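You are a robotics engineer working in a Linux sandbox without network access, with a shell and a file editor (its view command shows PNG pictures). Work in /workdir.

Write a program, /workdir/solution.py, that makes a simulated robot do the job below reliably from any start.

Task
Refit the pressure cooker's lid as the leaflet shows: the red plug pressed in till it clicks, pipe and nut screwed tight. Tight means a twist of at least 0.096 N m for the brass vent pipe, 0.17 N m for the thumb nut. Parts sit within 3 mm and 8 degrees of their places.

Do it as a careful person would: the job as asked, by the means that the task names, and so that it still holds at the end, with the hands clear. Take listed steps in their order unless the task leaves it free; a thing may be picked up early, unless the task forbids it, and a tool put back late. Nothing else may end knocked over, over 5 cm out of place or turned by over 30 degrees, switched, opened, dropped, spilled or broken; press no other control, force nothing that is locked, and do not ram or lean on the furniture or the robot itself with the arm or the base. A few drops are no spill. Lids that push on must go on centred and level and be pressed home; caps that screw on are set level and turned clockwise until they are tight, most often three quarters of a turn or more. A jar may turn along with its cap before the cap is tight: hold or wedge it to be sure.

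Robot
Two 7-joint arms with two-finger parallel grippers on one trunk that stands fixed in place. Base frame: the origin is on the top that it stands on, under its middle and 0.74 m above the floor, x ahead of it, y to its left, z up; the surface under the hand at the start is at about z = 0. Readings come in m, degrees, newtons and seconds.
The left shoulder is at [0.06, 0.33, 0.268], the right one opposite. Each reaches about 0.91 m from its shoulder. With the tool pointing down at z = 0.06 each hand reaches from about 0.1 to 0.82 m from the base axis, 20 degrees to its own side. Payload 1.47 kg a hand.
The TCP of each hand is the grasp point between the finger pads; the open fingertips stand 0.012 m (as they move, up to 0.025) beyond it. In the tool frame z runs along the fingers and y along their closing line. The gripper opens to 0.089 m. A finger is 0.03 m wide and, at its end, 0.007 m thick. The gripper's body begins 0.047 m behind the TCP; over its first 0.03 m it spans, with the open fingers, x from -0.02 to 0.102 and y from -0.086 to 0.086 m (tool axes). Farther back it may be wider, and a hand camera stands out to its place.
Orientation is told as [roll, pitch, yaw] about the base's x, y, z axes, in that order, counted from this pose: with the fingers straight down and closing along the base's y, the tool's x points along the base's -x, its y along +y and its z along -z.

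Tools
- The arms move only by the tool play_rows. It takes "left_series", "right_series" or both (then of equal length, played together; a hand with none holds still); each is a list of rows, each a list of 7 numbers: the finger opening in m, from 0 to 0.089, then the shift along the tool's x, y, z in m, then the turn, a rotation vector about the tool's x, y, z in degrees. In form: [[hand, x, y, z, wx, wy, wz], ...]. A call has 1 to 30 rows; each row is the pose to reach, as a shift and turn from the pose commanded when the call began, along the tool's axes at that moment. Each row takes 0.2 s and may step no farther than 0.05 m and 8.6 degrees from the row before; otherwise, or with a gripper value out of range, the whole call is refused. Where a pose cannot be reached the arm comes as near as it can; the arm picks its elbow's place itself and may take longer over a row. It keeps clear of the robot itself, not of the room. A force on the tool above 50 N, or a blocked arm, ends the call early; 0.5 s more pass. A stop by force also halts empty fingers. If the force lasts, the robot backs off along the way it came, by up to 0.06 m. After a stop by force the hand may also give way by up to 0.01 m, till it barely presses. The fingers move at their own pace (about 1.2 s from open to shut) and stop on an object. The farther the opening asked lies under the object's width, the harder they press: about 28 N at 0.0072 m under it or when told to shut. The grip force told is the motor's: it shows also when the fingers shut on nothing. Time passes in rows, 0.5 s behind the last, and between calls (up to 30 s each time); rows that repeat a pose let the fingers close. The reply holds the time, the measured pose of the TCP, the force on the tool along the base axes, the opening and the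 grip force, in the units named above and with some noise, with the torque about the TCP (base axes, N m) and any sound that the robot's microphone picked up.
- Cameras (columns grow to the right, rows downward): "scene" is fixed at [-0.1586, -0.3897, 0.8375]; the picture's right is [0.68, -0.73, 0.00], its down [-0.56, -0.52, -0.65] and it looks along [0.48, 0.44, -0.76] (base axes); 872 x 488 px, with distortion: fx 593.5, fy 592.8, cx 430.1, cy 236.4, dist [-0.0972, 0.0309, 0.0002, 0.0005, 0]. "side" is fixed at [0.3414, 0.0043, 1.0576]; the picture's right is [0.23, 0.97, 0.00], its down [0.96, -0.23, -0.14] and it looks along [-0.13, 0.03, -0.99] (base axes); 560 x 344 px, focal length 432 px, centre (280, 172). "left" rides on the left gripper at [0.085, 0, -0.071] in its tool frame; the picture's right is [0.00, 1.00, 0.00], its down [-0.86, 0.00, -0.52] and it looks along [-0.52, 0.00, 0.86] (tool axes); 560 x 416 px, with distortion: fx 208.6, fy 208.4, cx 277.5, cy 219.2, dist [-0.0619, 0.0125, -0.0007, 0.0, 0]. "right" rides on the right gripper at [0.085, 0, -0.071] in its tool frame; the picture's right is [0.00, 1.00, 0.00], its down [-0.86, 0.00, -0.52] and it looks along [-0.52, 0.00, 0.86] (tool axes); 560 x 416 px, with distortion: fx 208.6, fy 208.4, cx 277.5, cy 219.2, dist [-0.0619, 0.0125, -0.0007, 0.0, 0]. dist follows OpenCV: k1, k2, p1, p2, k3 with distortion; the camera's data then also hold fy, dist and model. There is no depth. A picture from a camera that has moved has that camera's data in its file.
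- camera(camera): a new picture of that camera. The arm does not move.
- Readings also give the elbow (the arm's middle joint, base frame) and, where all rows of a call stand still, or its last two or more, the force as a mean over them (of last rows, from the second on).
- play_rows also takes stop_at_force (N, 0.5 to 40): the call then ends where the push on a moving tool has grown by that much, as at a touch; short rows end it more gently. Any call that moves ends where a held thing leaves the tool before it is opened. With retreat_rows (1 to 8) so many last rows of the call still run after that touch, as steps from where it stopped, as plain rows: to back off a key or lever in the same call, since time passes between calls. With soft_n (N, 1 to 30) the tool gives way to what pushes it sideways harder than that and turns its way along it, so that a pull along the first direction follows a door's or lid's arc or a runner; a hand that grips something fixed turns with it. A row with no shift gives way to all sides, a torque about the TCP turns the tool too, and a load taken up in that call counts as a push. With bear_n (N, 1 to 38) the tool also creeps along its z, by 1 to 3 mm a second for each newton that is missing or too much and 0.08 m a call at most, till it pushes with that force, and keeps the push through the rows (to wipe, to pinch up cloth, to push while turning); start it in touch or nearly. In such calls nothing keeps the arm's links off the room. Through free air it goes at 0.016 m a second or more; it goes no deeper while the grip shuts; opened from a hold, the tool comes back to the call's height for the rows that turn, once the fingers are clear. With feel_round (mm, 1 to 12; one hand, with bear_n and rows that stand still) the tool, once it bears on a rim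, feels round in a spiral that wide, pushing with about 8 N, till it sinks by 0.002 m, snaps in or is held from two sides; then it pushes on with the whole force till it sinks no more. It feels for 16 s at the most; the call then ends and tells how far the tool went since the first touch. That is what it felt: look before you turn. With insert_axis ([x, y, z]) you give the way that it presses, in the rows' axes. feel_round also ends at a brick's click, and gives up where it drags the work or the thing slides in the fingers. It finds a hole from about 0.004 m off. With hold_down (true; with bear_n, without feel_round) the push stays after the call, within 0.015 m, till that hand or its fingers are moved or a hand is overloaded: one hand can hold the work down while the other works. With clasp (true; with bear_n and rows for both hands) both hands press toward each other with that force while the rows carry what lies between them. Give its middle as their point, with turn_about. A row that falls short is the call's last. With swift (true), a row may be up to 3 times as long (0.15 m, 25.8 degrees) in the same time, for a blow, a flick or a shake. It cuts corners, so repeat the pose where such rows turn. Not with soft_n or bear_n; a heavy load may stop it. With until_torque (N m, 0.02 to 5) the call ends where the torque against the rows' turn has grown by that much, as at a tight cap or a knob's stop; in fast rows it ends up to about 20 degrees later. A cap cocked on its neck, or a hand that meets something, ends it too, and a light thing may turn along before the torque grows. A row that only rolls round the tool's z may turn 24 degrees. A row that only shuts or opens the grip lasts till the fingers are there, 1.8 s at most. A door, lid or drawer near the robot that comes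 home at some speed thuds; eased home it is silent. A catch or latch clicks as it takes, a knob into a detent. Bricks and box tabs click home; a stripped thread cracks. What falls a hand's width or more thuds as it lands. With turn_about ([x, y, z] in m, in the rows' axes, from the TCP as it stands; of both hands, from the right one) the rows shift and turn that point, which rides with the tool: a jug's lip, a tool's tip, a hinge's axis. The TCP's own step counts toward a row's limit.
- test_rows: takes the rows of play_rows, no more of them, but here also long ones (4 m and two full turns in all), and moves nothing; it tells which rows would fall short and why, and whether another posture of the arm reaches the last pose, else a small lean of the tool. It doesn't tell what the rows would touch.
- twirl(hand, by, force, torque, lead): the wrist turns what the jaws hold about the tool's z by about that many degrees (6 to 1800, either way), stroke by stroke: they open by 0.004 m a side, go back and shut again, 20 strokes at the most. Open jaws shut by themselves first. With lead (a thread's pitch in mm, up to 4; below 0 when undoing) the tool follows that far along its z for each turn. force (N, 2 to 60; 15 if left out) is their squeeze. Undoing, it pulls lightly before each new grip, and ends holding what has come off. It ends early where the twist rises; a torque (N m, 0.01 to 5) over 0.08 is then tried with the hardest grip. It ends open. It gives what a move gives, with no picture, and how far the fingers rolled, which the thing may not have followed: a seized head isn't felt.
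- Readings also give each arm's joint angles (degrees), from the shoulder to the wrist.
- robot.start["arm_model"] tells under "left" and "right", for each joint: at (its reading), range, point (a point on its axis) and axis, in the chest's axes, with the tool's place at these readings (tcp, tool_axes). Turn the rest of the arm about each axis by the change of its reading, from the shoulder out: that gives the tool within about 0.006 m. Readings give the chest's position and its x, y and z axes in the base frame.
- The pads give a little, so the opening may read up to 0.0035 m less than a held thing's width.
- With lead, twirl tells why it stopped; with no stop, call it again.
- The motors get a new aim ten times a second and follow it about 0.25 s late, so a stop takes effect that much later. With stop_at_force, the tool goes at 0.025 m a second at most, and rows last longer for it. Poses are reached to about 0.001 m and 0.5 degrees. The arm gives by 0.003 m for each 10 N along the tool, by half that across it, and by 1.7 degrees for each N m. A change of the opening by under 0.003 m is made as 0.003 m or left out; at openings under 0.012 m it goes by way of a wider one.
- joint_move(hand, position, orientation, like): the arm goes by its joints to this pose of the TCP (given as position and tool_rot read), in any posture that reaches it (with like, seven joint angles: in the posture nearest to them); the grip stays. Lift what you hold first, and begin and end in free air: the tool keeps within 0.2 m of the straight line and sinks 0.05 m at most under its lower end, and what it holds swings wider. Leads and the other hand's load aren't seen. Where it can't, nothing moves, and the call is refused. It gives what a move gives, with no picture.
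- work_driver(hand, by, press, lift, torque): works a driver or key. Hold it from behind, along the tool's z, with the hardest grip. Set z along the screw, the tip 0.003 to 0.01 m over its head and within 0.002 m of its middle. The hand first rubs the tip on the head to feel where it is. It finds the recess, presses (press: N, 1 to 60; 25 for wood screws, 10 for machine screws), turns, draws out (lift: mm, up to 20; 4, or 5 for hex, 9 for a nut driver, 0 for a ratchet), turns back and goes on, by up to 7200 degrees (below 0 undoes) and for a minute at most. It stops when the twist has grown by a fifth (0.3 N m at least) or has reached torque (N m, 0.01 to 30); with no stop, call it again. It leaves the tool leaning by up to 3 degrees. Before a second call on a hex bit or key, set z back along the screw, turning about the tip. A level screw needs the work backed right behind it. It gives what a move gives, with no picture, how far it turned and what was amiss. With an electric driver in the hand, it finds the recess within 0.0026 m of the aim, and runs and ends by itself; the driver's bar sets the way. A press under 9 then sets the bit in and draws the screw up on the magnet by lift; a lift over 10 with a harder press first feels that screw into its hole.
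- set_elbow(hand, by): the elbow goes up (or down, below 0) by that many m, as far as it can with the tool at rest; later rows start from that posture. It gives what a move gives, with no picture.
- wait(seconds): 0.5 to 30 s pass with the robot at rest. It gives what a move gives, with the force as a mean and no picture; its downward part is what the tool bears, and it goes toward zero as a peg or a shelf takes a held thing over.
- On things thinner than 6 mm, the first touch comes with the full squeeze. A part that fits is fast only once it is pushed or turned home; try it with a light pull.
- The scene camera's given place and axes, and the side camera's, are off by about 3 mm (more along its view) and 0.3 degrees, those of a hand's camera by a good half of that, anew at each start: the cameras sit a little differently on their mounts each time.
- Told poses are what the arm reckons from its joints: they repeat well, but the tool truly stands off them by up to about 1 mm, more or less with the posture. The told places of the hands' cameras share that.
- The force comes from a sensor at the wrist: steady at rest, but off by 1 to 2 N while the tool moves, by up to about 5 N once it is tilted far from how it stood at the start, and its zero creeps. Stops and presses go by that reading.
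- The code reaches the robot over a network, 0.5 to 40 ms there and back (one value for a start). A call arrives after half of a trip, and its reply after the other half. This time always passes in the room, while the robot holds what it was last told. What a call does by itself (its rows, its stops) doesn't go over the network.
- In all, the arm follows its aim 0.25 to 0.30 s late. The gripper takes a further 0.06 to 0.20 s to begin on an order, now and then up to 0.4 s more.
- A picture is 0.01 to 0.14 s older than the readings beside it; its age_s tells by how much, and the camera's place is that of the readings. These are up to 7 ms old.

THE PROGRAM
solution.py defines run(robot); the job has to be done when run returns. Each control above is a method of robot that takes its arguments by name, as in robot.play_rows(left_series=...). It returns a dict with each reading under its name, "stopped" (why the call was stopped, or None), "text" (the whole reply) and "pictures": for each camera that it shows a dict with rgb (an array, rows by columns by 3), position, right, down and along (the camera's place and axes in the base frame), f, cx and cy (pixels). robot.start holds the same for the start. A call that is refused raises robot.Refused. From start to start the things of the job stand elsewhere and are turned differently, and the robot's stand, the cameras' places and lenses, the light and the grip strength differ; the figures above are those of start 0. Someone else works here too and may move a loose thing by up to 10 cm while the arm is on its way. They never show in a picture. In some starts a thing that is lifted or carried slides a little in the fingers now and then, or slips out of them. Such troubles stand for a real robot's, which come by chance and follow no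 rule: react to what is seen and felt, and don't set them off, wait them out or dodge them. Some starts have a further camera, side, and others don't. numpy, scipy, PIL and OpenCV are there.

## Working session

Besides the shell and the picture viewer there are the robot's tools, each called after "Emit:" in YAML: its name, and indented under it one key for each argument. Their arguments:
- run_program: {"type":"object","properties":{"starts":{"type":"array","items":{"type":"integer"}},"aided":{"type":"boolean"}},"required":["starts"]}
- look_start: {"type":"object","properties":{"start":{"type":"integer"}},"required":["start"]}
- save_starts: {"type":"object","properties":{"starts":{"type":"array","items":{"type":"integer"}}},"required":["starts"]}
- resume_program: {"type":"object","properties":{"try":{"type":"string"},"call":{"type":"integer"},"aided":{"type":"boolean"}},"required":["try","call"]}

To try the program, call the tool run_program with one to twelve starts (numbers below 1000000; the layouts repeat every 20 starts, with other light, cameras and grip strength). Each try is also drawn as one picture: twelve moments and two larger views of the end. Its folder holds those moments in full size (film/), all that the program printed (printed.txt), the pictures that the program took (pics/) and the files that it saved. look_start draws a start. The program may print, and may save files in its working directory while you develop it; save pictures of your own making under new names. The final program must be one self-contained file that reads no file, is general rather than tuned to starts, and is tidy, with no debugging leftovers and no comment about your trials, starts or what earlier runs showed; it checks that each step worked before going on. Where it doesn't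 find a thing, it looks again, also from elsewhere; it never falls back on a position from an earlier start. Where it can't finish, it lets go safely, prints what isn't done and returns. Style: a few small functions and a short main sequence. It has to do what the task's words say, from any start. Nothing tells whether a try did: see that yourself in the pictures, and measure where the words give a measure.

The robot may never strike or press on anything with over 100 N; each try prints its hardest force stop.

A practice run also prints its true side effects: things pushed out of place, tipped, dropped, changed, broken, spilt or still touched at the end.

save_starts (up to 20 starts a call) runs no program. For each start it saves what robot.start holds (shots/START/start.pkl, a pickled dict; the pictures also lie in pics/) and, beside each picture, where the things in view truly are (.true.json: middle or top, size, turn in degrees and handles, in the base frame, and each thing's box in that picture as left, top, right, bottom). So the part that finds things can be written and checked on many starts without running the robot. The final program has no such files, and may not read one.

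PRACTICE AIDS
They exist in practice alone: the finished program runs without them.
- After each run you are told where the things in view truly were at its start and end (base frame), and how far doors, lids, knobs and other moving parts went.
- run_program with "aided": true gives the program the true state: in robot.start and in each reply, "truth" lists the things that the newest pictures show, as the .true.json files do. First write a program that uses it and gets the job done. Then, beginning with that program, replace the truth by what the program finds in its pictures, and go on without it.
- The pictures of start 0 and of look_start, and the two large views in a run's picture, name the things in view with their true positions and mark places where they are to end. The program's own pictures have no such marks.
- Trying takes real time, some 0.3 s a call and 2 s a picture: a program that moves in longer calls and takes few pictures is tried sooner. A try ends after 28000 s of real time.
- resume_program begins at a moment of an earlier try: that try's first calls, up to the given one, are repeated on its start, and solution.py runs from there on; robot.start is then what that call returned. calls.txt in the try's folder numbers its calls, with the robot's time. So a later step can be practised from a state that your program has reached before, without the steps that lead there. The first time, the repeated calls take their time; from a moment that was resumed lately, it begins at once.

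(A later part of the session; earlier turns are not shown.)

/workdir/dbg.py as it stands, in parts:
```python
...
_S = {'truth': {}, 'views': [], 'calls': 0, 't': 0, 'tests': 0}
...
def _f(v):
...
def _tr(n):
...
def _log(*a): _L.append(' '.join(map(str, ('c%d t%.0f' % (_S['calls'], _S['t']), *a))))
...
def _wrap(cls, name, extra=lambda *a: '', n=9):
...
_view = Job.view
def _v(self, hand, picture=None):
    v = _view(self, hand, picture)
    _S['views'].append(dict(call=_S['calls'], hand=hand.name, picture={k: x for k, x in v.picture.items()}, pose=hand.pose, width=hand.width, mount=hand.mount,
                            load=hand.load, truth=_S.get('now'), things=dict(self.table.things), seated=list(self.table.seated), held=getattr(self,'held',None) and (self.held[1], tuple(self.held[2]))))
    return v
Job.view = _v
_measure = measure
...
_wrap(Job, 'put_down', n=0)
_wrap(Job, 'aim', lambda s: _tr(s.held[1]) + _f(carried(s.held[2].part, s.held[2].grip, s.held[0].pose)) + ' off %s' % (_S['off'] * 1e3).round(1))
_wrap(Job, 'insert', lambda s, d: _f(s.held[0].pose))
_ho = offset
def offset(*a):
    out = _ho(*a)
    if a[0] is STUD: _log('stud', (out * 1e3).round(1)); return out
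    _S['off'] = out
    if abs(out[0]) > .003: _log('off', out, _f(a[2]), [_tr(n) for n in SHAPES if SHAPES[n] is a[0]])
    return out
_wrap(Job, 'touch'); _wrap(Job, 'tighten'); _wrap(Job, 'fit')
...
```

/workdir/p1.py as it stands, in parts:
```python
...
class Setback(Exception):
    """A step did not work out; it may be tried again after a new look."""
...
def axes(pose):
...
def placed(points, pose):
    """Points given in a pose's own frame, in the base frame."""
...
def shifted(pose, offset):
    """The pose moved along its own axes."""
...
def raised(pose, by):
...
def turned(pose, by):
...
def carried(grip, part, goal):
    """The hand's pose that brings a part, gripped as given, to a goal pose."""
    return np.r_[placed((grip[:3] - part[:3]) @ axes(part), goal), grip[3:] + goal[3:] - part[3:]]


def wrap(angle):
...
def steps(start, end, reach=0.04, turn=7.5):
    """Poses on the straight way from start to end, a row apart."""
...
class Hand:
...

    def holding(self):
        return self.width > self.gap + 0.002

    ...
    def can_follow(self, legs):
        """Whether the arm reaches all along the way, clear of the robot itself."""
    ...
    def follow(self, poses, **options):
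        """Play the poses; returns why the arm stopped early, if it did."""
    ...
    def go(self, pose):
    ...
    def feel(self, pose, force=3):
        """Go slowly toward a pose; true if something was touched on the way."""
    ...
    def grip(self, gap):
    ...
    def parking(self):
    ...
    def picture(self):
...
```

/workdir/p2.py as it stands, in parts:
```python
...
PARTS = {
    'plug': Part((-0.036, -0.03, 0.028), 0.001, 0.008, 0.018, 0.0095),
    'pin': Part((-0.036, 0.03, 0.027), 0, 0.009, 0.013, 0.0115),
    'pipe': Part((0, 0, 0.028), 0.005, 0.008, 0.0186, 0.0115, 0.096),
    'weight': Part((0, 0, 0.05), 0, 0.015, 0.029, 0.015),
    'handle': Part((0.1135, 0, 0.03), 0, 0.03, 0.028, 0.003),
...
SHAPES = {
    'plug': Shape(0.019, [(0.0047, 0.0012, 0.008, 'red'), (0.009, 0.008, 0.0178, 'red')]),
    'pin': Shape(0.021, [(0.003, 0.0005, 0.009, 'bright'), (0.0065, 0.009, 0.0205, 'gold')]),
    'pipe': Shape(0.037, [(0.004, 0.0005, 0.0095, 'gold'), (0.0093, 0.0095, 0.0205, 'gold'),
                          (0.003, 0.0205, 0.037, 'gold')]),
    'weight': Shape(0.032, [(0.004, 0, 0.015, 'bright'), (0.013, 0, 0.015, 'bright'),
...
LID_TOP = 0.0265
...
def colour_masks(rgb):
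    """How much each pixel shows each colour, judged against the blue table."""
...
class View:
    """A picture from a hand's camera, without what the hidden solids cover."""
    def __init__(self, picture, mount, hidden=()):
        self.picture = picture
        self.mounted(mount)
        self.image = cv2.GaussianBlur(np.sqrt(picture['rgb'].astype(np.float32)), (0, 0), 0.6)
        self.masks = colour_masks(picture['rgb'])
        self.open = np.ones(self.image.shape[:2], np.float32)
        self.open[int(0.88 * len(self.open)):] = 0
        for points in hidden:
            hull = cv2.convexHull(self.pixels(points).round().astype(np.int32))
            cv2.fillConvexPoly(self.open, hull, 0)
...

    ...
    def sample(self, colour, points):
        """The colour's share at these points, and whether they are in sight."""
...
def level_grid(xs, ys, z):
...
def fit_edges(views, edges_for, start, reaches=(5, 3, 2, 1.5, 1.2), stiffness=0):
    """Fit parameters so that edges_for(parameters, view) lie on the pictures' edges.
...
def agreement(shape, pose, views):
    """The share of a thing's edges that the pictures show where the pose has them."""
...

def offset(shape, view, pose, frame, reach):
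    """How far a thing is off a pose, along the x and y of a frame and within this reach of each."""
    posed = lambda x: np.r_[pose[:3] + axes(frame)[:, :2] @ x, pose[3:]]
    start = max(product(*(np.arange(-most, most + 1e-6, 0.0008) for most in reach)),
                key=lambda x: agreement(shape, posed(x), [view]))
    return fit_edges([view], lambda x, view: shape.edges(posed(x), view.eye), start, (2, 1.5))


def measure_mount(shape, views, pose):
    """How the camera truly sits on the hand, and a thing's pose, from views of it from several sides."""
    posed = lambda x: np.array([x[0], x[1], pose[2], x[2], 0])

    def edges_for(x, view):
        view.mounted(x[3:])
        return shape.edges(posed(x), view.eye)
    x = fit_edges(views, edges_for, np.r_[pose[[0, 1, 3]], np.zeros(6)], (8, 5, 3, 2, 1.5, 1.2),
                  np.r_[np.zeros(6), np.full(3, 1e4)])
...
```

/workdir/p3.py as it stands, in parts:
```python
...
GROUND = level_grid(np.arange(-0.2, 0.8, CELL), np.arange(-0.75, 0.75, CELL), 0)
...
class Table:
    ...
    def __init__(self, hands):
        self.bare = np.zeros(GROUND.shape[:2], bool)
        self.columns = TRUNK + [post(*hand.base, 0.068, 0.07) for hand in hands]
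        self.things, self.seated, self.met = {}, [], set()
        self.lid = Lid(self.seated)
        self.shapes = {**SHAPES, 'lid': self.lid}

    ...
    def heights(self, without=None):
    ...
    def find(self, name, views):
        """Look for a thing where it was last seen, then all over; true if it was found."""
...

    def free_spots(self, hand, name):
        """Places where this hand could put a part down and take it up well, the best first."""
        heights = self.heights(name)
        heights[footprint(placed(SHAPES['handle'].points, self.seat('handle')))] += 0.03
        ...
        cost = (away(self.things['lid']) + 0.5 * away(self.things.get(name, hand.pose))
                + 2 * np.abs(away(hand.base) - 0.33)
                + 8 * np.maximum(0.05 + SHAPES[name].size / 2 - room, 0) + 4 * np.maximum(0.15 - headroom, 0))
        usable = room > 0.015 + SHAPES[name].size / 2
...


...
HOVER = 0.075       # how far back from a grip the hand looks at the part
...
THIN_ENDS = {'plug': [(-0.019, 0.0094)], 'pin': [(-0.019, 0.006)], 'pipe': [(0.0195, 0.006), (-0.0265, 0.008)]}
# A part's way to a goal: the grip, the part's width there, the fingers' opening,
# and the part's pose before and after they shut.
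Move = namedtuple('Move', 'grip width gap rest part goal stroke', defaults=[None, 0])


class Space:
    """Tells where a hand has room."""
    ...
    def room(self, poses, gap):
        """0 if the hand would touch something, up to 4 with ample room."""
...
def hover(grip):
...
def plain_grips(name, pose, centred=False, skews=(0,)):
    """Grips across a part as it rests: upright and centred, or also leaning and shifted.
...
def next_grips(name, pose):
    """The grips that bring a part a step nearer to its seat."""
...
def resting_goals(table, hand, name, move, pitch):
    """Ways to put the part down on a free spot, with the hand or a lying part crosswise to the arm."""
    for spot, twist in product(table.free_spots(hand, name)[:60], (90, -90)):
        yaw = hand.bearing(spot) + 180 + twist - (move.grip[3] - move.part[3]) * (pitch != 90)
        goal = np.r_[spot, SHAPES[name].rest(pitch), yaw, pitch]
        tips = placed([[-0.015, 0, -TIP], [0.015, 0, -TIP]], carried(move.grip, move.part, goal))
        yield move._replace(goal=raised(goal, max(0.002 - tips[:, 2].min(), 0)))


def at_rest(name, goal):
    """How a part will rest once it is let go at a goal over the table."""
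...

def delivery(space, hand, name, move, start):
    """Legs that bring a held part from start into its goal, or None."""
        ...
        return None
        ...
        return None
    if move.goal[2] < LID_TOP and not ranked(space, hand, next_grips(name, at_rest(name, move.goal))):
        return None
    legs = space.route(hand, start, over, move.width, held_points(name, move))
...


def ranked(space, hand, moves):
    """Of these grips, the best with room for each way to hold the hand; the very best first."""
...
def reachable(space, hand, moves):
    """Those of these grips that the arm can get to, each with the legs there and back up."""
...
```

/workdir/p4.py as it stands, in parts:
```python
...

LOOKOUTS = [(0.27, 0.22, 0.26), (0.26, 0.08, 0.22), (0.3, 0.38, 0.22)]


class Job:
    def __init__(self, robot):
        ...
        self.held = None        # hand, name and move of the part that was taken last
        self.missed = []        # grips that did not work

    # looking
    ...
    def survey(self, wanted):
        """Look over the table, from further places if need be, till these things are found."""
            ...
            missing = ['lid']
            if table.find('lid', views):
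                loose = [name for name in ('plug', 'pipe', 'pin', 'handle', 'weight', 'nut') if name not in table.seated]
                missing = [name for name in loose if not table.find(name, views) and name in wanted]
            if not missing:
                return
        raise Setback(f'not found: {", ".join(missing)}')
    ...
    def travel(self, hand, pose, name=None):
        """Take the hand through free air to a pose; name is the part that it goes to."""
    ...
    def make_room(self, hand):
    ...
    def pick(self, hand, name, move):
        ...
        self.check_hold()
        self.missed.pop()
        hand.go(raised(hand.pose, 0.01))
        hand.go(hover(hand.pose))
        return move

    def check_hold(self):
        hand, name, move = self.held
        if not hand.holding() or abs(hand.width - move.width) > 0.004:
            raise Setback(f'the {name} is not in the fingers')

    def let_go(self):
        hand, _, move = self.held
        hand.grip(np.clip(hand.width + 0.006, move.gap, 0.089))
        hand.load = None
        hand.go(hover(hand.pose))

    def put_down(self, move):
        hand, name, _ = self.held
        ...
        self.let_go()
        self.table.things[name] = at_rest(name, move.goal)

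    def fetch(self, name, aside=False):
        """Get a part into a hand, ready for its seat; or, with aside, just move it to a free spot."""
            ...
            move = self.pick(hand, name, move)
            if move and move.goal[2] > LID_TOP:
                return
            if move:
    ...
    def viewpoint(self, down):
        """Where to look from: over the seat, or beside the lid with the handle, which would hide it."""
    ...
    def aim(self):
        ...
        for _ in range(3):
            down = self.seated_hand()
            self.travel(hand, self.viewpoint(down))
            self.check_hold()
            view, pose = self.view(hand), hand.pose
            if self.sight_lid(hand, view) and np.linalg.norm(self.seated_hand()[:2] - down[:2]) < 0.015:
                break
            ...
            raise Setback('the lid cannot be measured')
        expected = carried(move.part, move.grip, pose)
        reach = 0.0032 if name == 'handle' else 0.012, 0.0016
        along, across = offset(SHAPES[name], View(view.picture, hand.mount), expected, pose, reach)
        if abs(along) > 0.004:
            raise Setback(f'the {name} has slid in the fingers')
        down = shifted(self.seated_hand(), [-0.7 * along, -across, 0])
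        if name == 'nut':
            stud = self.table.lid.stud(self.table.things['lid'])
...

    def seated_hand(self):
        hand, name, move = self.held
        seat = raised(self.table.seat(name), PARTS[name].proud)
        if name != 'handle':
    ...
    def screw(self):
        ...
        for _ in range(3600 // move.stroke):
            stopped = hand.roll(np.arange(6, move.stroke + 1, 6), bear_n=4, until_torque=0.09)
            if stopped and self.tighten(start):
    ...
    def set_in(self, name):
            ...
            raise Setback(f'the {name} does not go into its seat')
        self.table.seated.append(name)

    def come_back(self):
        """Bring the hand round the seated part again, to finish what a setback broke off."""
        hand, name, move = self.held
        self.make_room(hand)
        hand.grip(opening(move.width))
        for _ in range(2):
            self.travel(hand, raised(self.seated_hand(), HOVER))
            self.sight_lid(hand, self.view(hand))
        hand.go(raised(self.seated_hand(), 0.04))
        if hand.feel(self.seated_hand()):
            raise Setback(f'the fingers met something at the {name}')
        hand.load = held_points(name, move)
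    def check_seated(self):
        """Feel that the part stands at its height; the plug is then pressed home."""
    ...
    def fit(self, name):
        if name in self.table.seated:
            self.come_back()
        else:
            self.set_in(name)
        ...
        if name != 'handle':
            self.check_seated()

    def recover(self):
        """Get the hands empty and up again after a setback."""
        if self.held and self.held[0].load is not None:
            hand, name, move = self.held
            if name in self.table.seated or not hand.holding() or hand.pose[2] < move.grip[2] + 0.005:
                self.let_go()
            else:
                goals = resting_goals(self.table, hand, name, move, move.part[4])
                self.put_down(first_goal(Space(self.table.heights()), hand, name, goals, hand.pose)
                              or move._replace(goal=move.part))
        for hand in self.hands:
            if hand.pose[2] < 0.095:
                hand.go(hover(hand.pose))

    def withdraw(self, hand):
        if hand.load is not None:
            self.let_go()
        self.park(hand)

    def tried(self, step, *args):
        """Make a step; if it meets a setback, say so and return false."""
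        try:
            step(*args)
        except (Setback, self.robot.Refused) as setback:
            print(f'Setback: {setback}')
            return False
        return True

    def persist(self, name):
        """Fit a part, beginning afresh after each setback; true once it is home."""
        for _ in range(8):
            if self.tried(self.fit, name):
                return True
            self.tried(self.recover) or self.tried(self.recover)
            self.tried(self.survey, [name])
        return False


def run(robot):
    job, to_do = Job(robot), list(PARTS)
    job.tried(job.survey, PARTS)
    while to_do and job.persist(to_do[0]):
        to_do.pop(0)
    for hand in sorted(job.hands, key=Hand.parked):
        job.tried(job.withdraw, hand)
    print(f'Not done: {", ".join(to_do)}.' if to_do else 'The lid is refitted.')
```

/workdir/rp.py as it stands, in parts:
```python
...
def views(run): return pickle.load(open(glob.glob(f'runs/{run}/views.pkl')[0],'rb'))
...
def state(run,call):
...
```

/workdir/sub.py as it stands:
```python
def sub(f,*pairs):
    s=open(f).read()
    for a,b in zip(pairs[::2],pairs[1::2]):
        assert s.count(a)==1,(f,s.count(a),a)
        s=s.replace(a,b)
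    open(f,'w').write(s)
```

```bash
cd /workdir && python3 - <<'E'
from sub import sub
sub('p1.py',
'''    return np.r_[placed((grip[:3] - part[:3]) @ axes(part), goal), grip[3:] + goal[3:] - part[3:]]
''','''    turn = (goal[3:] - part[3:]) * [1, np.cos(np.radians(grip[3] - part[3]))]
    return np.r_[placed((grip[:3] - part[:3]) @ axes(part), goal), grip[3:] + turn]
''',
'''    def holding(self):''','''    def serves(self, point):
        """Whether a point is neither too near nor too far for this hand to work at."""
        return 0.25 < np.linalg.norm(point[:2] - self.base) < 0.65

    def holding(self):''')
sub('p2.py',
'''        self.masks = colour_masks(picture['rgb'])
''','''        slope = np.linalg.norm(np.gradient(self.image, axis=(0, 1)), axis=(0, 3))
        self.masks = {**colour_masks(picture['rgb']), 'edge': np.tanh(2 * slope)}
''',
'''def offset(shape, view, pose, frame, reach):
    """How far a thing is off a pose, along the x and y of a frame and within this reach of each."""
    posed = lambda x: np.r_[pose[:3] + axes(frame)[:, :2] @ x, pose[3:]]
    start = max(product(*(np.arange(-most, most + 1e-6, 0.0008) for most in reach)),
                key=lambda x: agreement(shape, posed(x), [view]))
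    return fit_edges([view], lambda x, view: shape.edges(posed(x), view.eye), start, (2, 1.5))
''','''def offset(shape, view, pose, frame, reach):
    """How far a thing is off a pose, along the x and y of a frame and within this reach of each."""
    posed = lambda x: np.r_[pose[:3] + axes(frame)[:, :2] @ x, pose[3:]]
    start = max(product(*(np.arange(-most, most + 1e-6, 0.0008) for most in reach)),
                key=lambda x: agreement(shape, posed(x), [view]))
    return fit_edges([view], lambda x, view: shape.edges(posed(x), view.eye), start, (2, 1.5))


def looks(shape, view, pose):
    """The edges that a view shows on and around a thing's widest face, as a unit vector."""
    x, y = np.abs(shape.points[:, :2]).max(axis=0) + 0.003
    face = level_grid(np.arange(-x, x, 0.0004), np.arange(-y, y, 0.0004), max(shape.barrels)[2])
    edges, in_sight = view.sample('edge', placed(face, pose))
    edges -= in_sight * edges.sum() / in_sight.sum()
    return edges.ravel() / np.linalg.norm(edges)
''')
sub('p3.py',
'''        self.bare = np.zeros(GROUND.shape[:2], bool)
        self.columns''','''        self.hands, self.bare = hands, np.zeros(GROUND.shape[:2], bool)
        self.columns''',
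'''        self.things, self.seated, self.met = {}, [], set()
''','''        self.things, self.seated, self.met = {}, [], set()
        self.used = []      # spots on which parts were put down
''',
'''    def free_spots(self, hand, name):
        """Places where this hand could put a part down and take it up well, the best first."""
''','''    def check_seats(self, views):
        """Count the pin or the weight as loose again if the views do not show it in its seat."""
        for name, colour in (('pin', 'gold'), ('weight', 'black')):
            head = raised(self.seat(name), 0.005)[None, None, :3]
            share, in_sight = np.sum([view.sample(colour, head) for view in views], axis=0)
            if name in self.seated and share < 0.3 * in_sight:
                print(f'The {name} has left its seat.')
                self.seated.remove(name)

    def taker(self, hand, name):
        """The hand that is to seat a part: this one, unless only the other can work there."""
        seat = self.seat('nut' if name == 'handle' else name)
        return max(self.hands, key=lambda other: (other.serves(seat), other is hand))

    def free_spots(self, hand, name):
        """Places where this hand could put a part down for its taker, the best first."""
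''',
'''                + 2 * np.abs(away(hand.base) - 0.33)
''','''                + 2 * np.abs(away(self.taker(hand, name).base) - 0.33) + 2 * np.maximum(away(hand.base) - 0.55, 0)
                + sum(0.03 * (away(spot) < 0.05) for spot in self.used)
''',
'''# A part's way to a goal: the grip, the part's width there, the fingers' opening,
# and the part's pose before and after they shut.
Move = namedtuple('Move', 'grip width gap rest part goal stroke', defaults=[None, 0])
''','''# A part's way to a goal: the grip, the part's width there, the fingers' opening, the part's pose before
# and after they shut. In a seat, the wrist's stroke for screwing; on the table, the hand to take it on.
Move = namedtuple('Move', 'grip width gap rest part goal stroke taker', defaults=[None, 0, None])
''',
'''    for spot, twist in product(table.free_spots(hand, name)[:60], (90, -90)):
''','''    taker = table.taker(hand, name)
    for spot, twist in product(table.free_spots(hand, name)[:60], (90, -90)):
''',
'''        yield move._replace(goal=raised(goal, max(0.002 - tips[:, 2].min(), 0)))
''','''        yield move._replace(goal=raised(goal, max(0.002 - tips[:, 2].min(), 0)), taker=taker)
''',
'''    if move.goal[2] < LID_TOP and not ranked(space, hand, next_grips(name, at_rest(name, move.goal))):
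''','''    if move.taker and not ranked(space, move.taker, next_grips(name, at_rest(name, move.goal))):
''',
'''def delivery(space''','''def slid(name, move, by):
    """The move after the part has slid in the fingers: down by so many mm, or the handle by so many degrees."""
    if name != 'handle':
        return move._replace(grip=raised(move.grip, by / 1000))
    pads = shifted(move.part, [-0.05, 0, 0.0015])
    return move._replace(grip=carried(move.grip, pads, pads - [0, 0, 0, 0, by]))


def delivery(space''')
sub('p4.py',
'''        self.missed = []        # grips that did not work
''','''        self.looks = None       # how that part looked in the fingers before it was lifted
        self.unfinished = []    # the part that is in its seat, but not yet found to be home
        self.missed = []        # grips that did not work
        self.heading = None     # the way that the lid pointed at first
''',
'''            if table.find('lid', views):
                loose =''','''            if table.find('lid', views):
                if self.heading is None:
                    self.heading = table.things['lid'][3]
                table.check_seats(views)
                loose =''',
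'''        self.missed.pop()
        hand.go(raised(hand.pose, 0.01))
        hand.go(hover(hand.pose))
        return move
''','''        self.missed.pop()
        if not move.taker:
            self.note_hold()
        hand.go(raised(hand.pose, 0.01))
        hand.go(hover(hand.pose))
        return move

    def note_hold(self):
        """Look where the part sits between the fingers while it still rests on the table."""
        hand, name, move = self.held
        view = View(hand.picture(), hand.mount)
        part = carried(move.part, move.grip, hand.pose)
        along, across = offset(SHAPES[name], view, part, hand.pose, (0.0032, 0.0016))
        move = move._replace(grip=shifted(move.grip, [-0.7 * along, -across, 0]))
        self.held = hand, name, move
        self.looks = looks(SHAPES[name], view, carried(move.part, move.grip, hand.pose))
''',
'''        self.table.things[name] = at_rest(name, move.goal)
''','''        self.table.things[name] = at_rest(name, move.goal)
        self.table.used.append(move.goal)
''',
'''            if move and move.goal[2] > LID_TOP:
''','''            if move and not move.taker:
''',
'''            down = self.seated_hand()
            self.travel(hand, self.viewpoint(down))
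''','''            down = self.seated_hand(move)
            self.travel(hand, self.viewpoint(down))
''',
'''np.linalg.norm(self.seated_hand()[:2] - down[:2])''','''np.linalg.norm(self.seated_hand(move)[:2] - down[:2])''',
'''        expected = carried(move.part, move.grip, pose)
        reach = 0.0032 if name == 'handle' else 0.012, 0.0016
        along, across = offset(SHAPES[name], View(view.picture, hand.mount), expected, pose, reach)
        if abs(along) > 0.004:
            raise Setback(f'the {name} has slid in the fingers')
        down = shifted(self.seated_hand(), [-0.7 * along, -across, 0])
''','''        whole = View(view.picture, hand.mount)
        likeness = lambda move: self.looks @ looks(SHAPES[name], whole, carried(move.part, move.grip, pose))
        down = self.seated_hand(max((slid(name, move, by) for by in np.arange(0, 9, 0.25)), key=likeness))
''',
'''    def seated_hand(self):
        hand, name, move = self.held
''','''    def seated_hand(self, move):
        hand, name, _ = self.held
''',
'''bear_n=4, until_torque=0.09)''','''bear_n=5, until_torque=0.07)''',
'''        self.table.seated.append(name)
''','''        self.table.seated.append(name)
        self.unfinished = [name]
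''',
'''            self.travel(hand, raised(self.seated_hand(), HOVER))
''','''            self.travel(hand, raised(self.seated_hand(move), HOVER))
''',
'''        hand.go(raised(self.seated_hand(), 0.04))
        if hand.feel(self.seated_hand()):
''','''        hand.go(raised(self.seated_hand(move), 0.04))
        if hand.feel(self.seated_hand(move)):
''',
'''            self.check_seated()

''','''            self.check_seated()
        self.unfinished = []

    def turn_back(self):
        """If the lid has turned along with the screws, turn it back by its handle."""
        lid = self.table.things['lid']
        home = turned(lid, wrap(self.heading - lid[3]))
        if abs(home[3] - lid[3]) < 15:
            return
        space = Space(self.table.heights('handle'))
        for hand in sorted(self.hands, key=Hand.parked):
            self.make_room(hand)
            moves = ranked(space, hand, plain_grips('handle', self.table.seat('handle')))
            for move, legs in reachable(space, hand, moves):
                way = steps(move.grip, carried(move.grip, lid, home), 0.008)
                if space.room(way + [hover(way[-1])], move.gap) and hand.can_follow(legs[:-1] + [way]):
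                    hand.grip(move.gap)
                    hand.move(legs[:-1])
                    hand.grip(0)
                    stop = hand.follow(way, stop_at_force=12)
                    hand.grip(move.gap)
                    hand.go(hover(hand.pose))
                    self.table.things['lid'] = carried(lid, move.grip, hand.pose)
                    return
        print('The lid stays turned.')

    def to_do(self):
        return self.unfinished + [name for name in PARTS if name not in self.table.seated]

    def refit(self):
        """Fit the parts that are left, in their order, and look the lid over."""
        while self.to_do():
            self.fit(self.to_do()[0])
            if not self.to_do():
                self.survey([])
        self.turn_back()

''',
'''    def persist(self, name):
        """Fit a part, beginning afresh after each setback; true once it is home."""
        for _ in range(8):
            if self.tried(self.fit, name):
                return True
            self.tried(self.recover) or self.tried(self.recover)
            self.tried(self.survey, [name])
        return False


def run(robot):
    job, to_do = Job(robot), list(PARTS)
    job.tried(job.survey, PARTS)
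    while to_do and job.persist(to_do[0]):
        to_do.pop(0)
    for hand in sorted(job.hands, key=Hand.parked):
        job.tried(job.withdraw, hand)
    print(f'Not done: {", ".join(to_do)}.' if to_do else 'The lid is refitted.')
''','''
def run(robot):
    job = Job(robot)
    job.tried(job.survey, PARTS)
    for _ in range(ATTEMPTS):
        if job.tried(job.refit):
            break
        job.tried(job.recover) or job.tried(job.recover)
        job.tried(job.survey, job.to_do()[:1])
    for hand in sorted(job.hands, key=Hand.parked):
        job.tried(job.withdraw, hand)
    print(f'Not done: {", ".join(job.to_do())}.' if job.to_do() else 'The lid is refitted.')
''',
'''LOOKOUTS = [(0.27, 0.22, 0.26), (0.26, 0.08, 0.22), (0.3, 0.38, 0.22)]
''','''LOOKOUTS = [(0.27, 0.22, 0.26), (0.26, 0.08, 0.22), (0.3, 0.38, 0.22)]
ATTEMPTS = 20       # how often the job is taken up again after a setback
''')
E
grep -n "unfinished\|seated.remove" p3.py p4.py
```

```text
p3.py:127:                self.seated.remove(name)
p4.py:17:        self.unfinished = []    # the part that is in its seat, but not yet found to be home
p4.py:342:        self.unfinished = [name]
p4.py:364:            self.table.seated.remove(name)
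p4.py:379:        self.unfinished = []
p4.py:405:        return self.unfinished + [name for name in PARTS if name not in self.table.seated]
```

```bash
cd /workdir && python3 - <<'E'
from sub import sub
sub('p4.py',
'''        self.unfinished = []    # the part that is in its seat, but not yet found to be home
''','''        self.unfinished = {}    # how parts were held that are in their seats, but not yet known to be home
''',
'''        self.unfinished = [name]
''','''        self.unfinished[name] = self.held
''',
'''    def come_back(self):
        """Bring the hand round the seated part again, to finish what a setback broke off."""
        hand, name, move = self.held
''','''    def come_back(self, name):
        """Bring the hand round a seated part again, to finish what a setback broke off."""
        hand, _, move = self.held = self.unfinished[name]
''',
'''            self.come_back()
''','''            self.come_back(name)
''',
'''        self.unfinished = []

''','''        del self.unfinished[name]

    def lid_turn(self):
        return wrap(self.table.things['lid'][3] - self.heading)

''',
'''        """If the lid has turned along with the screws, turn it back by its handle."""
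        lid = self.table.things['lid']
        home = turned(lid, wrap(self.heading - lid[3]))
        if abs(home[3] - lid[3]) < 15:
            return
        space = Space(self.table.heights('handle'))
''','''        """Turn the lid, by its handle, to point as it did at first."""
        lid, space = self.table.things['lid'], Space(self.table.heights('handle'))
        home = turned(lid, -self.lid_turn())
''',
'''                    stop = hand.follow(way, stop_at_force=12)
                    hand.grip(move.gap)
                    hand.go(hover(hand.pose))
                    self.table.things['lid'] = carried(lid, move.grip, hand.pose)
                    return
        print('The lid stays turned.')

    def to_do(self):
        return self.unfinished + [name for name in PARTS if name not in self.table.seated]
''','''                    hand.follow(way, stop_at_force=12)
                    self.table.things['lid'] = carried(lid, move.grip, hand.pose)
                    hand.grip(move.gap)
                    hand.go(hover(hand.pose))
                    return

    def to_do(self):
        return [name for name in PARTS if name in self.unfinished or name not in self.table.seated]
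''',
'''            self.fit(self.to_do()[0])
            if not self.to_do():
                self.survey([])
        self.turn_back()
''','''            self.fit(self.to_do()[0])
        self.survey([])
        if not self.to_do() and abs(self.lid_turn()) > MOST_TURN:
            self.turn_back()
            self.survey([])
        if self.to_do() or abs(self.lid_turn()) > MOST_TURN:
            raise Setback('the lid is not as it should be')
''',
'''ATTEMPTS = 20       # how often the job is taken up again after a setback
''','''ATTEMPTS = 20       # how often the job is taken up again after a setback
MOST_TURN = 15      # how far the lid may be left turned after the screwing
''')
sub('p4.py', "self.table.things['lid'] = carried(lid, move.grip, hand.pose)\n", "self.table.things['lid'][3] += hand.pose[3] - move.grip[3]\n")
sub('dbg.py',
'''_wrap(Job, 'aim', lambda s: _tr(s.held[1]) + _f(carried(s.held[2].part, s.held[2].grip, s.held[0].pose)) + ' off %s' % (_S['off'] * 1e3).round(1))
''','''_sh = Job.seated_hand
def _shw(self, move): _S['slide'] = (move.grip - self.held[2].grip)[[2, 4]] * [1e3, 1]; return _sh(self, move)
Job.seated_hand = _shw
_wrap(Job, 'aim', lambda s: _tr(s.held[1]) + _f(carried(s.held[2].part, s.held[2].grip, s.held[0].pose)) + ' off %s slide %s' % ((_S['off'] * 1e3).round(1), _S['slide'].round(1)))
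_pic = Hand.picture
def _picw(self): _S['pic'] = _pic(self); return _S['pic']
Hand.picture = _picw
_nh = Job.note_hold
def _nhw(self):
    before = self.held[2]; _nh(self); _record(self, self.held[0], _S['pic'], ref=tuple(before[:7]))
Job.note_hold = _nhw
_wrap(Job, 'turn_back', lambda s: _f(s.table.things['lid']))
''',
'''def _v(self, hand, picture=None):
    v = _view(self, hand, picture)
    _S['views'].append(dict(call=_S['calls'], hand=hand.name, picture={k: x for k, x in v.picture.items()}, pose=hand.pose, width=hand.width, mount=hand.mount,
                            load=hand.load, truth=_S.get('now'), things=dict(self.table.things), seated=list(self.table.seated), held=getattr(self,'held',None) and (self.held[1], tuple(self.held[2]))))
    return v
''','''def _record(self, hand, picture, **more):
    _S['views'].append(dict(call=_S['calls'], hand=hand.name, picture={k: x for k, x in picture.items()}, pose=hand.pose, width=hand.width, mount=hand.mount,
                            load=hand.load, truth=_S.get('now'), things=dict(self.table.things), seated=list(self.table.seated), held=getattr(self,'held',None) and (self.held[1], tuple(self.held[2][:7])), **more))
def _v(self, hand, picture=None):
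    v = _view(self, hand, picture)
    _record(self, hand, v.picture)
    return v
''',
'''    if abs(out[0]) > .003: _log('off', out, _f(a[2]), [_tr(n) for n in SHAPES if SHAPES[n] is a[0]])
''','')
E
cat > t43.py <<'E'
"""slide estimator on pairs of aim views of one hold"""
from rp import *
for run,a,b in [('030_start4',348,359),('030_start4',466,476),('030_start5',345,357),('030_start13',270,295),('030_start13',270,282)]:
    D={d['call']:d for d in views(run)}; A,B=D[a],D[b]; n,m=A['held']; m=Move(*m)
    va,vb=View(A['picture'],A['mount']),View(B['picture'],B['mount'])
    ref=looks(SHAPES[n],va,carried(m.part,m.grip,A['pose']))
    S=[]
    for by in np.arange(-2,9,.5):
        k=slid(n,m,by); S.append(ref@looks(SHAPES[n],vb,carried(k.part,k.grip,B['pose'])))
    print(run,n,A['truth'][n]['tilt'],B['truth'][n]['tilt'],'best',np.arange(-2,9,.5)[np.argmax(S)],np.round(S,2))
E
python3 t43.py; cat t34.py
```

```text
030_start4 handle 4 8 best 3.5 [0.64 0.66 0.68 0.69 0.7  0.71 0.72 0.73 0.76 0.8  0.84 0.87 0.86 0.84 0.82 0.8  0.77 0.75 0.73 0.71 0.69 0.68]
030_start4 handle 4 4 best 0.0 [0.84 0.87 0.89 0.92 0.95 0.93 0.89 0.85 0.82 0.79 0.77 0.74 0.72 0.7  0.67 0.65 0.64 0.62 0.6  0.59 0.57 0.56]
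030_start5 handle 2 6 best 3.5 [0.56 0.57 0.58 0.59 0.6  0.61 0.62 0.64 0.66 0.7  0.74 0.75 0.73 0.72 0.7  0.69 0.67 0.66 0.65 0.63 0.6  0.57]
030_start13 pipe 0 0 best -0.5 [0.79 0.86 0.91 0.91 0.87 0.78 0.69 0.59 0.5  0.42 0.35 0.29 0.26 0.24 0.23 0.24 0.25 0.26 0.28 0.29 0.29 0.28]
030_start13 pipe 0 0 best -0.5 [0.82 0.89 0.95 0.96 0.92 0.84 0.75 0.66 0.56 0.48 0.41 0.35 0.31 0.28 0.26 0.26 0.27 0.28 0.29 0.29 0.29 0.28]
"""planner on random drop places next to obstacles (no test_rows)"""
from rp import *
import time,collections
rng=np.random.default_rng(int(sys.argv[1])); N=int(sys.argv[2]); touch=float(sys.argv[3])
Hand.can_follow=lambda s,l:True
Job.make_room=lambda s,h:None
runs=sorted(r.split('/')[1] for r in glob.glob('runs/025*/views.pkl')); stat=collections.Counter(); o=[]
for run in runs:
    job=state(run,70); T=job.table; T.seated.clear(); base=dict(T.things)
    for h in job.hands: h.pose=h.parking()
    for k in range(N):
        T.things.clear(); T.things.update(base); T.seated.clear()
        i=rng.choice([0,1,2,3,5]); name=list(PARTS)[i]
        for n in list(PARTS)[:i]: T.seated.append(n); T.things.pop(n,None)
        T.things.pop(name,None); sh=SHAPES[name]
        pitch=90 if name=='pipe' else rng.choice([0,90,90,180])
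        H=T.heights(); occ=H>0
        if 'handle' in T.seated: pass
        while True:
            p=np.r_[rng.uniform(.05,.5),rng.uniform(-.35,.35),sh.rest(pitch),rng.uniform(0,360),pitch]
            if not (footprint(placed(sh.points,p),.003)&occ).any(): break
        if touch>=0:
            dd,ix=ndimage.distance_transform_edt(~occ,return_indices=True); c=cells(p[:3]); to=GROUND[ix[0][c],ix[1][c],:2]-p[:2]; to/=np.linalg.norm(to)
            while not (footprint(placed(sh.points,p))&occ).any(): p[:2]+=.001*to
            p[:2]-=touch*to
        T.things[name]=p; t0=time.time()
        try: hand,move=job.plan(name,False); r='ok'
        except Setback: r='FAIL'
        stat[name,pitch,r]+=1
        if r=='FAIL':
            print(run,name,p,'%.1fs'%(time.time()-t0)); im=hmap(job,None,2); c=cells(p[:3]); y,x=2*(399-c[0]),2*(599-c[1])
            im=cv2.copyMakeBorder(im,100,100,100,100,0)[y:y+200,x:x+200].copy(); cv2.putText(im,'%s %d'%(name,pitch),(3,15),0,.5,(0,0,0),1); o.append(im)
print(sorted(stat.items())); print(sum(v for k,v in stat.items() if k[2]=='FAIL'),sum(stat.values()))
if o: mont(o[:35],'v/a.png',7)
```

```bash
cd /workdir && ./mk.sh p1.py p2.py p3.py p4.py dbg.py && echo "MOST_TURN = 4" >> solution.py && python3 -c "import solution" && (python3 -m pyflakes solution.py 2>/dev/null | head); python3 - <<'E'
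import sys; sys.argv=['x']
from rp import *
Hand.can_follow=lambda s,l:True
Job.make_room=lambda s,h:None
for run,call in (('030_start13',541),('030_start15',663)):
    job=state(run,call); T=job.table
    for h in job.hands: h.pose=h.parking()
    print(run,T.things,T.seated,[h.serves(T.seat('nut')) for h in job.hands],T.seat('nut'))
    for n in ('handle','nut'):
        print(T.free_spots(job.hands[1],n)[:5].tolist())
E
```

```text
030_start13 {'lid': array([  0.2191,  -0.1037,   0.0132, -77.0138,   0.    ]), 'handle': array([  0.3944,  -0.3578,   0.008 , 191.4861,   0.    ]), 'nut': array([ 0.3726, -0.1033,  0.007 ,  0.    ,  0.    ])} ['plug', 'pin', 'pipe', 'weight'] [np.True_, np.False_] [  0.2349  -0.1719   0.053  -77.0138   0.    ]
[[0.31000000000000044, 0.11999999999998145], [0.31000000000000044, 0.0899999999999821], [0.2800000000000004, 0.0899999999999821], [0.2500000000000004, 0.0899999999999821], [0.31000000000000044, 0.14999999999998082]]
[[0.2500000000000004, 0.059999999999982734], [0.2800000000000004, 0.059999999999982734], [0.2800000000000004, 0.0899999999999821], [0.22000000000000036, 0.059999999999982734], [0.31000000000000044, 0.0899999999999821]]
030_start15 {'lid': array([   0.2597,   -0.1413,    0.0132, -134.5156,    0.    ]), 'handle': array([   0.3406,   -0.3572,    0.008 , 1884.6167,    0.    ]), 'nut': array([ 0.4874, -0.3916,  0.007 ,  0.    ,  0.    ])} ['plug', 'pin', 'pipe', 'weight'] [np.True_, np.False_] [   0.2106   -0.1913    0.053  -134.5156    0.    ]
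[[0.34000000000000047, 0.029999999999983373], [0.3700000000000005, 0.029999999999983373], [0.3700000000000005, 0.059999999999982734], [0.19000000000000034, 0.059999999999982734], [0.1600000000000003, 0.0899999999999821]]
[[0.2500000000000004, 0.059999999999982734], [0.2500000000000004, 0.029999999999983373], [0.22000000000000036, 0.029999999999983373], [0.2800000000000004, 0.059999999999982734], [0.2800000000000004, 0.029999999999983373]]
```

Emit:
run_program:
  starts: [13,15,4,5,33,35,14,18,27,23]
  aided: true

```text
start 13: the program ran to its end; ended at 1089 s after 672 calls; force stops 0; side effects: none; picture: runs/032_start13/film.png
truly, at the start (base frame, m): small cooker lid middle [0.226, -0.117, 0.03], turned -74.0 degrees; yellow pressure pin middle [0.266, 0.059, 0.011], turned -176.0 degrees; valve weight middle [0.311, 0.277, 0.016], turned -14.0 degrees; black lid handle middle [-0.01, -0.187, 0.008], turned -107.0 degrees; red safety plug middle [0.114, 0.127, 0.01], turned -97.0 degrees; brass vent pipe middle [0.286, 0.168, 0.01], turned -20.0 degrees; thumb nut middle [0.374, -0.104, 0.007], turned 7.0 degrees; leaflet middle [0.527, -0.014, 0.133], turned -91.0 degrees; valve board middle [0.18, 0.27, 0.009], turned -90.0 degrees
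truly, at the end (base frame, m): small cooker lid middle [0.227, -0.118, 0.03], turned -78.0 degrees; yellow pressure pin middle [0.248, -0.076, 0.038], turned 173.0 degrees; valve weight middle [0.227, -0.118, 0.066], turned -146.0 degrees; black lid handle middle [0.251, -0.228, 0.038], turned -77.0 degrees; red safety plug middle [0.19, -0.089, 0.038], turned -130.0 degrees; brass vent pipe middle [0.227, -0.118, 0.047], turned 112.0 degrees; thumb nut middle [0.241, -0.186, 0.053], turned 63.0 degrees
Setback: the left hand did not get through: stopped in row 4 (left hand): the held thing left the tool; the commanded pose is now the measured one
Setback: the nut is not in the fingers
The lid is refitted.
END calls 672 tests 43 t 1089 real 1734 cpu 72

start 15: the program ran to its end; ended at 960 s after 618 calls; force stops 0; side effects: none; picture: runs/032_start15/film.png
truly, at the start (base frame, m): small cooker lid middle [0.262, -0.142, 0.03], turned -132.0 degrees; yellow pressure pin middle [0.353, 0.227, 0.011], turned 148.0 degrees; valve weight middle [0.186, 0.064, 0.016], turned 40.0 degrees; black lid handle middle [0.341, -0.419, 0.008], turned 121.0 degrees; red safety plug middle [0.157, 0.211, 0.01], turned -126.0 degrees; brass vent pipe middle [0.193, 0.297, 0.01], turned 137.0 degrees; thumb nut middle [0.488, -0.394, 0.007], turned -149.0 degrees; leaflet middle [0.574, -0.106, 0.133], turned -90.0 degrees; valve board middle [0.28, 0.22, 0.009], turned -90.0 degrees
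truly, at the end (base frame, m): small cooker lid middle [0.259, -0.142, 0.03], turned -137.0 degrees; yellow pressure pin middle [0.306, -0.139, 0.038], turned 95.0 degrees; valve weight middle [0.259, -0.142, 0.066], turned 32.0 degrees; black lid handle middle [0.177, -0.22, 0.038], turned -136.0 degrees; red safety plug middle [0.265, -0.095, 0.038], turned -43.0 degrees; brass vent pipe middle [0.259, -0.142, 0.047], turned -130.0 degrees; thumb nut middle [0.208, -0.19, 0.053], turned 90.0 degrees
The lid is refitted.
END calls 618 tests 70 t 960 real 1568 cpu 49

start 4: the program ran to its end; ended at 1100 s after 681 calls; force stops 0; side effects: none; picture: runs/032_start4/film.png
truly, at the start (base frame, m): small cooker lid middle [0.393, -0.11, 0.03], turned -145.0 degrees; yellow pressure pin middle [0.195, -0.092, 0.011], turned -37.0 degrees; valve weight middle [0.303, 0.317, 0.016], turned -132.0 degrees; black lid handle middle [0.45, -0.399, 0.008], turned 87.0 degrees; red safety plug middle [0.167, -0.034, 0.01], turned -33.0 degrees; brass vent pipe middle [0.218, 0.185, 0.01], turned 112.0 degrees; thumb nut middle [0.34, -0.281, 0.007], turned -132.0 degrees; leaflet middle [0.634, -0.15, 0.133], turned -90.0 degrees; valve board middle [0.28, 0.12, 0.009], turned -90.0 degrees
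truly, at the end (base frame, m): small cooker lid middle [0.395, -0.114, 0.03], turned -145.0 degrees; yellow pressure pin middle [0.442, -0.118, 0.038], turned -56.0 degrees; valve weight middle [0.395, -0.114, 0.066], turned -174.0 degrees; black lid handle middle [0.302, -0.18, 0.038], turned -145.0 degrees; red safety plug middle [0.407, -0.069, 0.038], turned -59.0 degrees; brass vent pipe middle [0.395, -0.114, 0.047], turned -4.0 degrees; thumb nut middle [0.338, -0.154, 0.053], turned -12.0 degrees
Setback: the left hand did not get through: stopped in row 4 (left hand): the held thing left the tool; the commanded pose is now the measured one
Setback: the right hand did not get through: stopped in row 2 (right hand): the held thing left the tool; the commanded pose is now the measured one
Setback: the right hand did not get through: stopped in row 4 (right hand): the held thing left the tool; the commanded pose is now the measured one
The lid is refitted.
END calls 681 tests 28 t 1100 real 1730 cpu 60

start 5: the program ran to its end; ended at 967 s after 587 calls; force stops 0; side effects: none; picture: runs/032_start5/film.png
truly, at the start (base frame, m): small cooker lid middle [0.339, 0.082, 0.03], turned 83.0 degrees; yellow pressure pin middle [0.07, 0.121, 0.011], turned 139.0 degrees; valve weight middle [0.179, 0.094, 0.016], turned 166.0 degrees; black lid handle middle [0.231, -0.146, 0.008], turned 104.0 degrees; red safety plug middle [0.294, 0.41, 0.01], turned -139.0 degrees; brass vent pipe middle [0.161, 0.285, 0.01], turned -86.0 degrees; thumb nut middle [0.396, -0.127, 0.007], turned 51.0 degrees; leaflet middle [0.578, 0.047, 0.133], turned -93.0 degrees; valve board middle [0.23, 0.32, 0.009], turned -90.0 degrees
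truly, at the end (base frame, m): small cooker lid middle [0.342, 0.084, 0.03], turned 82.0 degrees; yellow pressure pin middle [0.307, 0.053, 0.038], turned 107.0 degrees; valve weight middle [0.342, 0.084, 0.066], turned -167.0 degrees; black lid handle middle [0.357, 0.196, 0.038], turned 82.0 degrees; red safety plug middle [0.367, 0.044, 0.038], turned 76.0 degrees; brass vent pipe middle [0.342, 0.084, 0.047], turned 130.0 degrees; thumb nut middle [0.352, 0.153, 0.053], turned 173.0 degrees
Setback: the left hand did not get through: stopped in row 9 (left hand): the held thing left the tool; the commanded pose is now the measured one
The lid is refitted.
END calls 587 tests 22 t 968 real 1587 cpu 54

start 33: the program ran to its end; ended at 912 s after 535 calls; force stops 0; side effects: none; picture: runs/032_start33/film.png
truly, at the start (base frame, m): small cooker lid middle [0.226, -0.117, 0.03], turned -74.0 degrees; yellow pressure pin middle [0.266, 0.059, 0.011], turned -176.0 degrees; valve weight middle [0.311, 0.277, 0.016], turned -14.0 degrees; black lid handle middle [-0.01, -0.187, 0.008], turned -107.0 degrees; red safety plug middle [0.114, 0.127, 0.01], turned -97.0 degrees; brass vent pipe middle [0.286, 0.168, 0.01], turned -20.0 degrees; thumb nut middle [0.374, -0.104, 0.007], turned 7.0 degrees; leaflet middle [0.527, -0.014, 0.133], turned -91.0 degrees; valve board middle [0.18, 0.27, 0.009], turned -90.0 degrees
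truly, at the end (base frame, m): small cooker lid middle [0.229, -0.116, 0.03], turned -77.0 degrees; yellow pressure pin middle [0.25, -0.074, 0.038], turned -175.0 degrees; valve weight middle [0.229, -0.116, 0.066], turned -70.0 degrees; black lid handle middle [0.256, -0.226, 0.038], turned -76.0 degrees; red safety plug middle [0.191, -0.088, 0.038], turned -129.0 degrees; brass vent pipe middle [0.229, -0.116, 0.047], turned 108.0 degrees; thumb nut middle [0.245, -0.184, 0.053], turned 85.0 degrees
The lid is refitted.
END calls 535 tests 32 t 912 real 1533 cpu 47

start 35: the program ran to its end; ended at 1068 s after 687 calls; force stops 0; side effects: none; picture: runs/032_start35/film.png
truly, at the start (base frame, m): small cooker lid middle [0.262, -0.142, 0.03], turned -132.0 degrees; yellow pressure pin middle [0.353, 0.227, 0.011], turned 148.0 degrees; valve weight middle [0.186, 0.064, 0.016], turned 40.0 degrees; black lid handle middle [0.341, -0.419, 0.008], turned 121.0 degrees; red safety plug middle [0.157, 0.211, 0.01], turned -126.0 degrees; brass vent pipe middle [0.193, 0.297, 0.01], turned 137.0 degrees; thumb nut middle [0.488, -0.394, 0.007], turned -149.0 degrees; leaflet middle [0.574, -0.106, 0.133], turned -90.0 degrees; valve board middle [0.28, 0.22, 0.009], turned -90.0 degrees
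truly, at the end (base frame, m): small cooker lid middle [0.265, -0.147, 0.03], turned -132.0 degrees; yellow pressure pin middle [0.312, -0.141, 0.038], turned -147.0 degrees; valve weight middle [0.265, -0.147, 0.066], turned 34.0 degrees; black lid handle middle [0.189, -0.231, 0.038], turned -132.0 degrees; red safety plug middle [0.267, -0.1, 0.038], turned -41.0 degrees; brass vent pipe middle [0.265, -0.147, 0.047], turned -114.0 degrees; thumb nut middle [0.218, -0.199, 0.053], turned 92.0 degrees
Setback: the pin is not in the fingers
The lid is refitted.
END calls 687 tests 72 t 1068 real 1708 cpu 58

start 14: the program ran to its end; ended at 1422 s after 906 calls; force stops 0; side effects: none; picture: runs/032_start14/film.png
truly, at the start (base frame, m): small cooker lid middle [0.391, 0.033, 0.03], turned -67.0 degrees; yellow pressure pin middle [0.241, 0.094, 0.011], turned -166.0 degrees; valve weight middle [0.172, 0.051, 0.016], turned 144.0 degrees; black lid handle middle [0.351, -0.296, 0.008], turned -165.0 degrees; red safety plug middle [0.221, 0.053, 0.01], turned -107.0 degrees; brass vent pipe middle [0.447, 0.19, 0.01], turned 99.0 degrees; thumb nut middle [0.328, -0.196, 0.007], turned 92.0 degrees; leaflet middle [0.625, 0.008, 0.133], turned -91.0 degrees; valve board middle [0.28, 0.27, 0.009], turned -90.0 degrees
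truly, at the end (base frame, m): small cooker lid middle [0.386, 0.033, 0.03], turned -68.0 degrees; yellow pressure pin middle [0.4, 0.078, 0.038], turned 21.0 degrees; valve weight middle [0.387, 0.033, 0.066], turned 177.0 degrees; black lid handle middle [0.43, -0.071, 0.038], turned -67.0 degrees; red safety plug middle [0.345, 0.055, 0.038], turned -122.0 degrees; brass vent pipe middle [0.386, 0.033, 0.047], turned 135.0 degrees; thumb nut middle [0.413, -0.031, 0.053], turned 29.0 degrees
Setback: the left hand did not get through: stopped in row 4 (left hand): the held thing left the tool; the commanded pose is now the measured one
Setback: the right hand did not get through: stopped in row 2 (right hand): the held thing left the tool; the commanded pose is now the measured one
Setback: the nut is upside down
Setback: the right hand did not get through: stopped in row 2 (right hand): the held thing left the tool; the commanded pose is now the measured one
The lid is refitted.
END calls 906 tests 37 t 1422 real 2201 cpu 91

start 18: the program ran to its end; ended at 1048 s after 669 calls; force stops 0; side effects: none; picture: runs/032_start18/film.png
truly, at the start (base frame, m): small cooker lid middle [0.395, 0.123, 0.03], turned -71.0 degrees; yellow pressure pin middle [0.109, 0.249, 0.011], turned -74.0 degrees; valve weight middle [0.384, 0.329, 0.016], turned -51.0 degrees; black lid handle middle [0.387, -0.239, 0.008], turned -106.0 degrees; red safety plug middle [0.185, 0.27, 0.01], turned -28.0 degrees; brass vent pipe middle [0.206, 0.144, 0.01], turned 138.0 degrees; thumb nut middle [0.22, 0.007, 0.007], turned -89.0 degrees; leaflet middle [0.634, 0.1, 0.133], turned -90.0 degrees; valve board middle [0.28, 0.37, 0.009], turned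 -90.0 degrees
truly, at the end (base frame, m): small cooker lid middle [0.399, 0.122, 0.03], turned -72.0 degrees; yellow pressure pin middle [0.417, 0.166, 0.038], turned -85.0 degrees; valve weight middle [0.4, 0.122, 0.066], turned -87.0 degrees; black lid handle middle [0.435, 0.015, 0.038], turned -72.0 degrees; red safety plug middle [0.36, 0.148, 0.038], turned -121.0 degrees; brass vent pipe middle [0.399, 0.122, 0.047], turned 147.0 degrees; thumb nut middle [0.421, 0.056, 0.053], turned -7.0 degrees; valve board middle [0.28, 0.37, 0.009], turned -90.0 degrees
Setback: the left hand did not get through: out of reach
The lid is refitted.
END calls 669 tests 60 t 1048 real 1704 cpu 54

start 27: the program ran to its end; ended at 936 s after 549 calls; force stops 0; side effects: none; picture: runs/032_start27/film.png
truly, at the start (base frame, m): small cooker lid middle [0.175, -0.02, 0.03], turned -74.0 degrees; yellow pressure pin middle [0.321, -0.08, 0.011], turned 138.0 degrees; valve weight middle [0.373, -0.049, 0.016], turned 57.0 degrees; black lid handle middle [0.51, -0.219, 0.008], turned 171.0 degrees; red safety plug middle [0.408, 0.202, 0.01], turned -59.0 degrees; brass vent pipe middle [0.166, 0.165, 0.01], turned 146.0 degrees; thumb nut middle [0.364, -0.166, 0.007], turned 173.0 degrees; leaflet middle [0.602, 0.053, 0.133], turned -86.0 degrees; valve board middle [0.28, 0.22, 0.009], turned -90.0 degrees
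truly, at the end (base frame, m): small cooker lid middle [0.185, -0.033, 0.03], turned -75.0 degrees; yellow pressure pin middle [0.204, 0.01, 0.038], turned -163.0 degrees; valve weight middle [0.185, -0.033, 0.066], turned 34.0 degrees; black lid handle middle [0.216, -0.142, 0.038], turned -74.0 degrees; red safety plug middle [0.146, -0.006, 0.038], turned -50.0 degrees; brass vent pipe middle [0.185, -0.033, 0.047], turned 94.0 degrees; thumb nut middle [0.204, -0.1, 0.053], turned -69.0 degrees
The lid is refitted.
END calls 549 tests 20 t 936 real 1626 cpu 57

start 23: the program ran to its end; ended at 865 s after 515 calls; force stops 0; side effects: none; picture: runs/032_start23/film.png
truly, at the start (base frame, m): small cooker lid middle [0.255, -0.092, 0.03], turned 153.0 degrees; yellow pressure pin middle [0.047, -0.102, 0.011], turned 38.0 degrees; valve weight middle [0.314, 0.088, 0.016], turned -30.0 degrees; black lid handle middle [0.214, -0.373, 0.008], turned 31.0 degrees; red safety plug middle [0.384, 0.091, 0.01], turned -93.0 degrees; brass vent pipe middle [0.118, 0.085, 0.01], turned -19.0 degrees; thumb nut middle [0.374, -0.369, 0.007], turned -173.0 degrees; leaflet middle [0.534, -0.1, 0.133], turned -90.0 degrees; valve board middle [0.18, 0.17, 0.009], turned -90.0 degrees
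truly, at the end (base frame, m): small cooker lid middle [0.255, -0.095, 0.03], turned 149.0 degrees; yellow pressure pin middle [0.271, -0.139, 0.038], turned 53.0 degrees; valve weight middle [0.255, -0.094, 0.066], turned -53.0 degrees; black lid handle middle [0.157, -0.037, 0.038], turned 149.0 degrees; red safety plug middle [0.301, -0.087, 0.038], turned -111.0 degrees; brass vent pipe middle [0.255, -0.095, 0.047], turned 98.0 degrees; thumb nut middle [0.195, -0.059, 0.053], turned -127.0 degrees
The lid is refitted.
END calls 515 tests 18 t 865 real 1583 cpu 43
```

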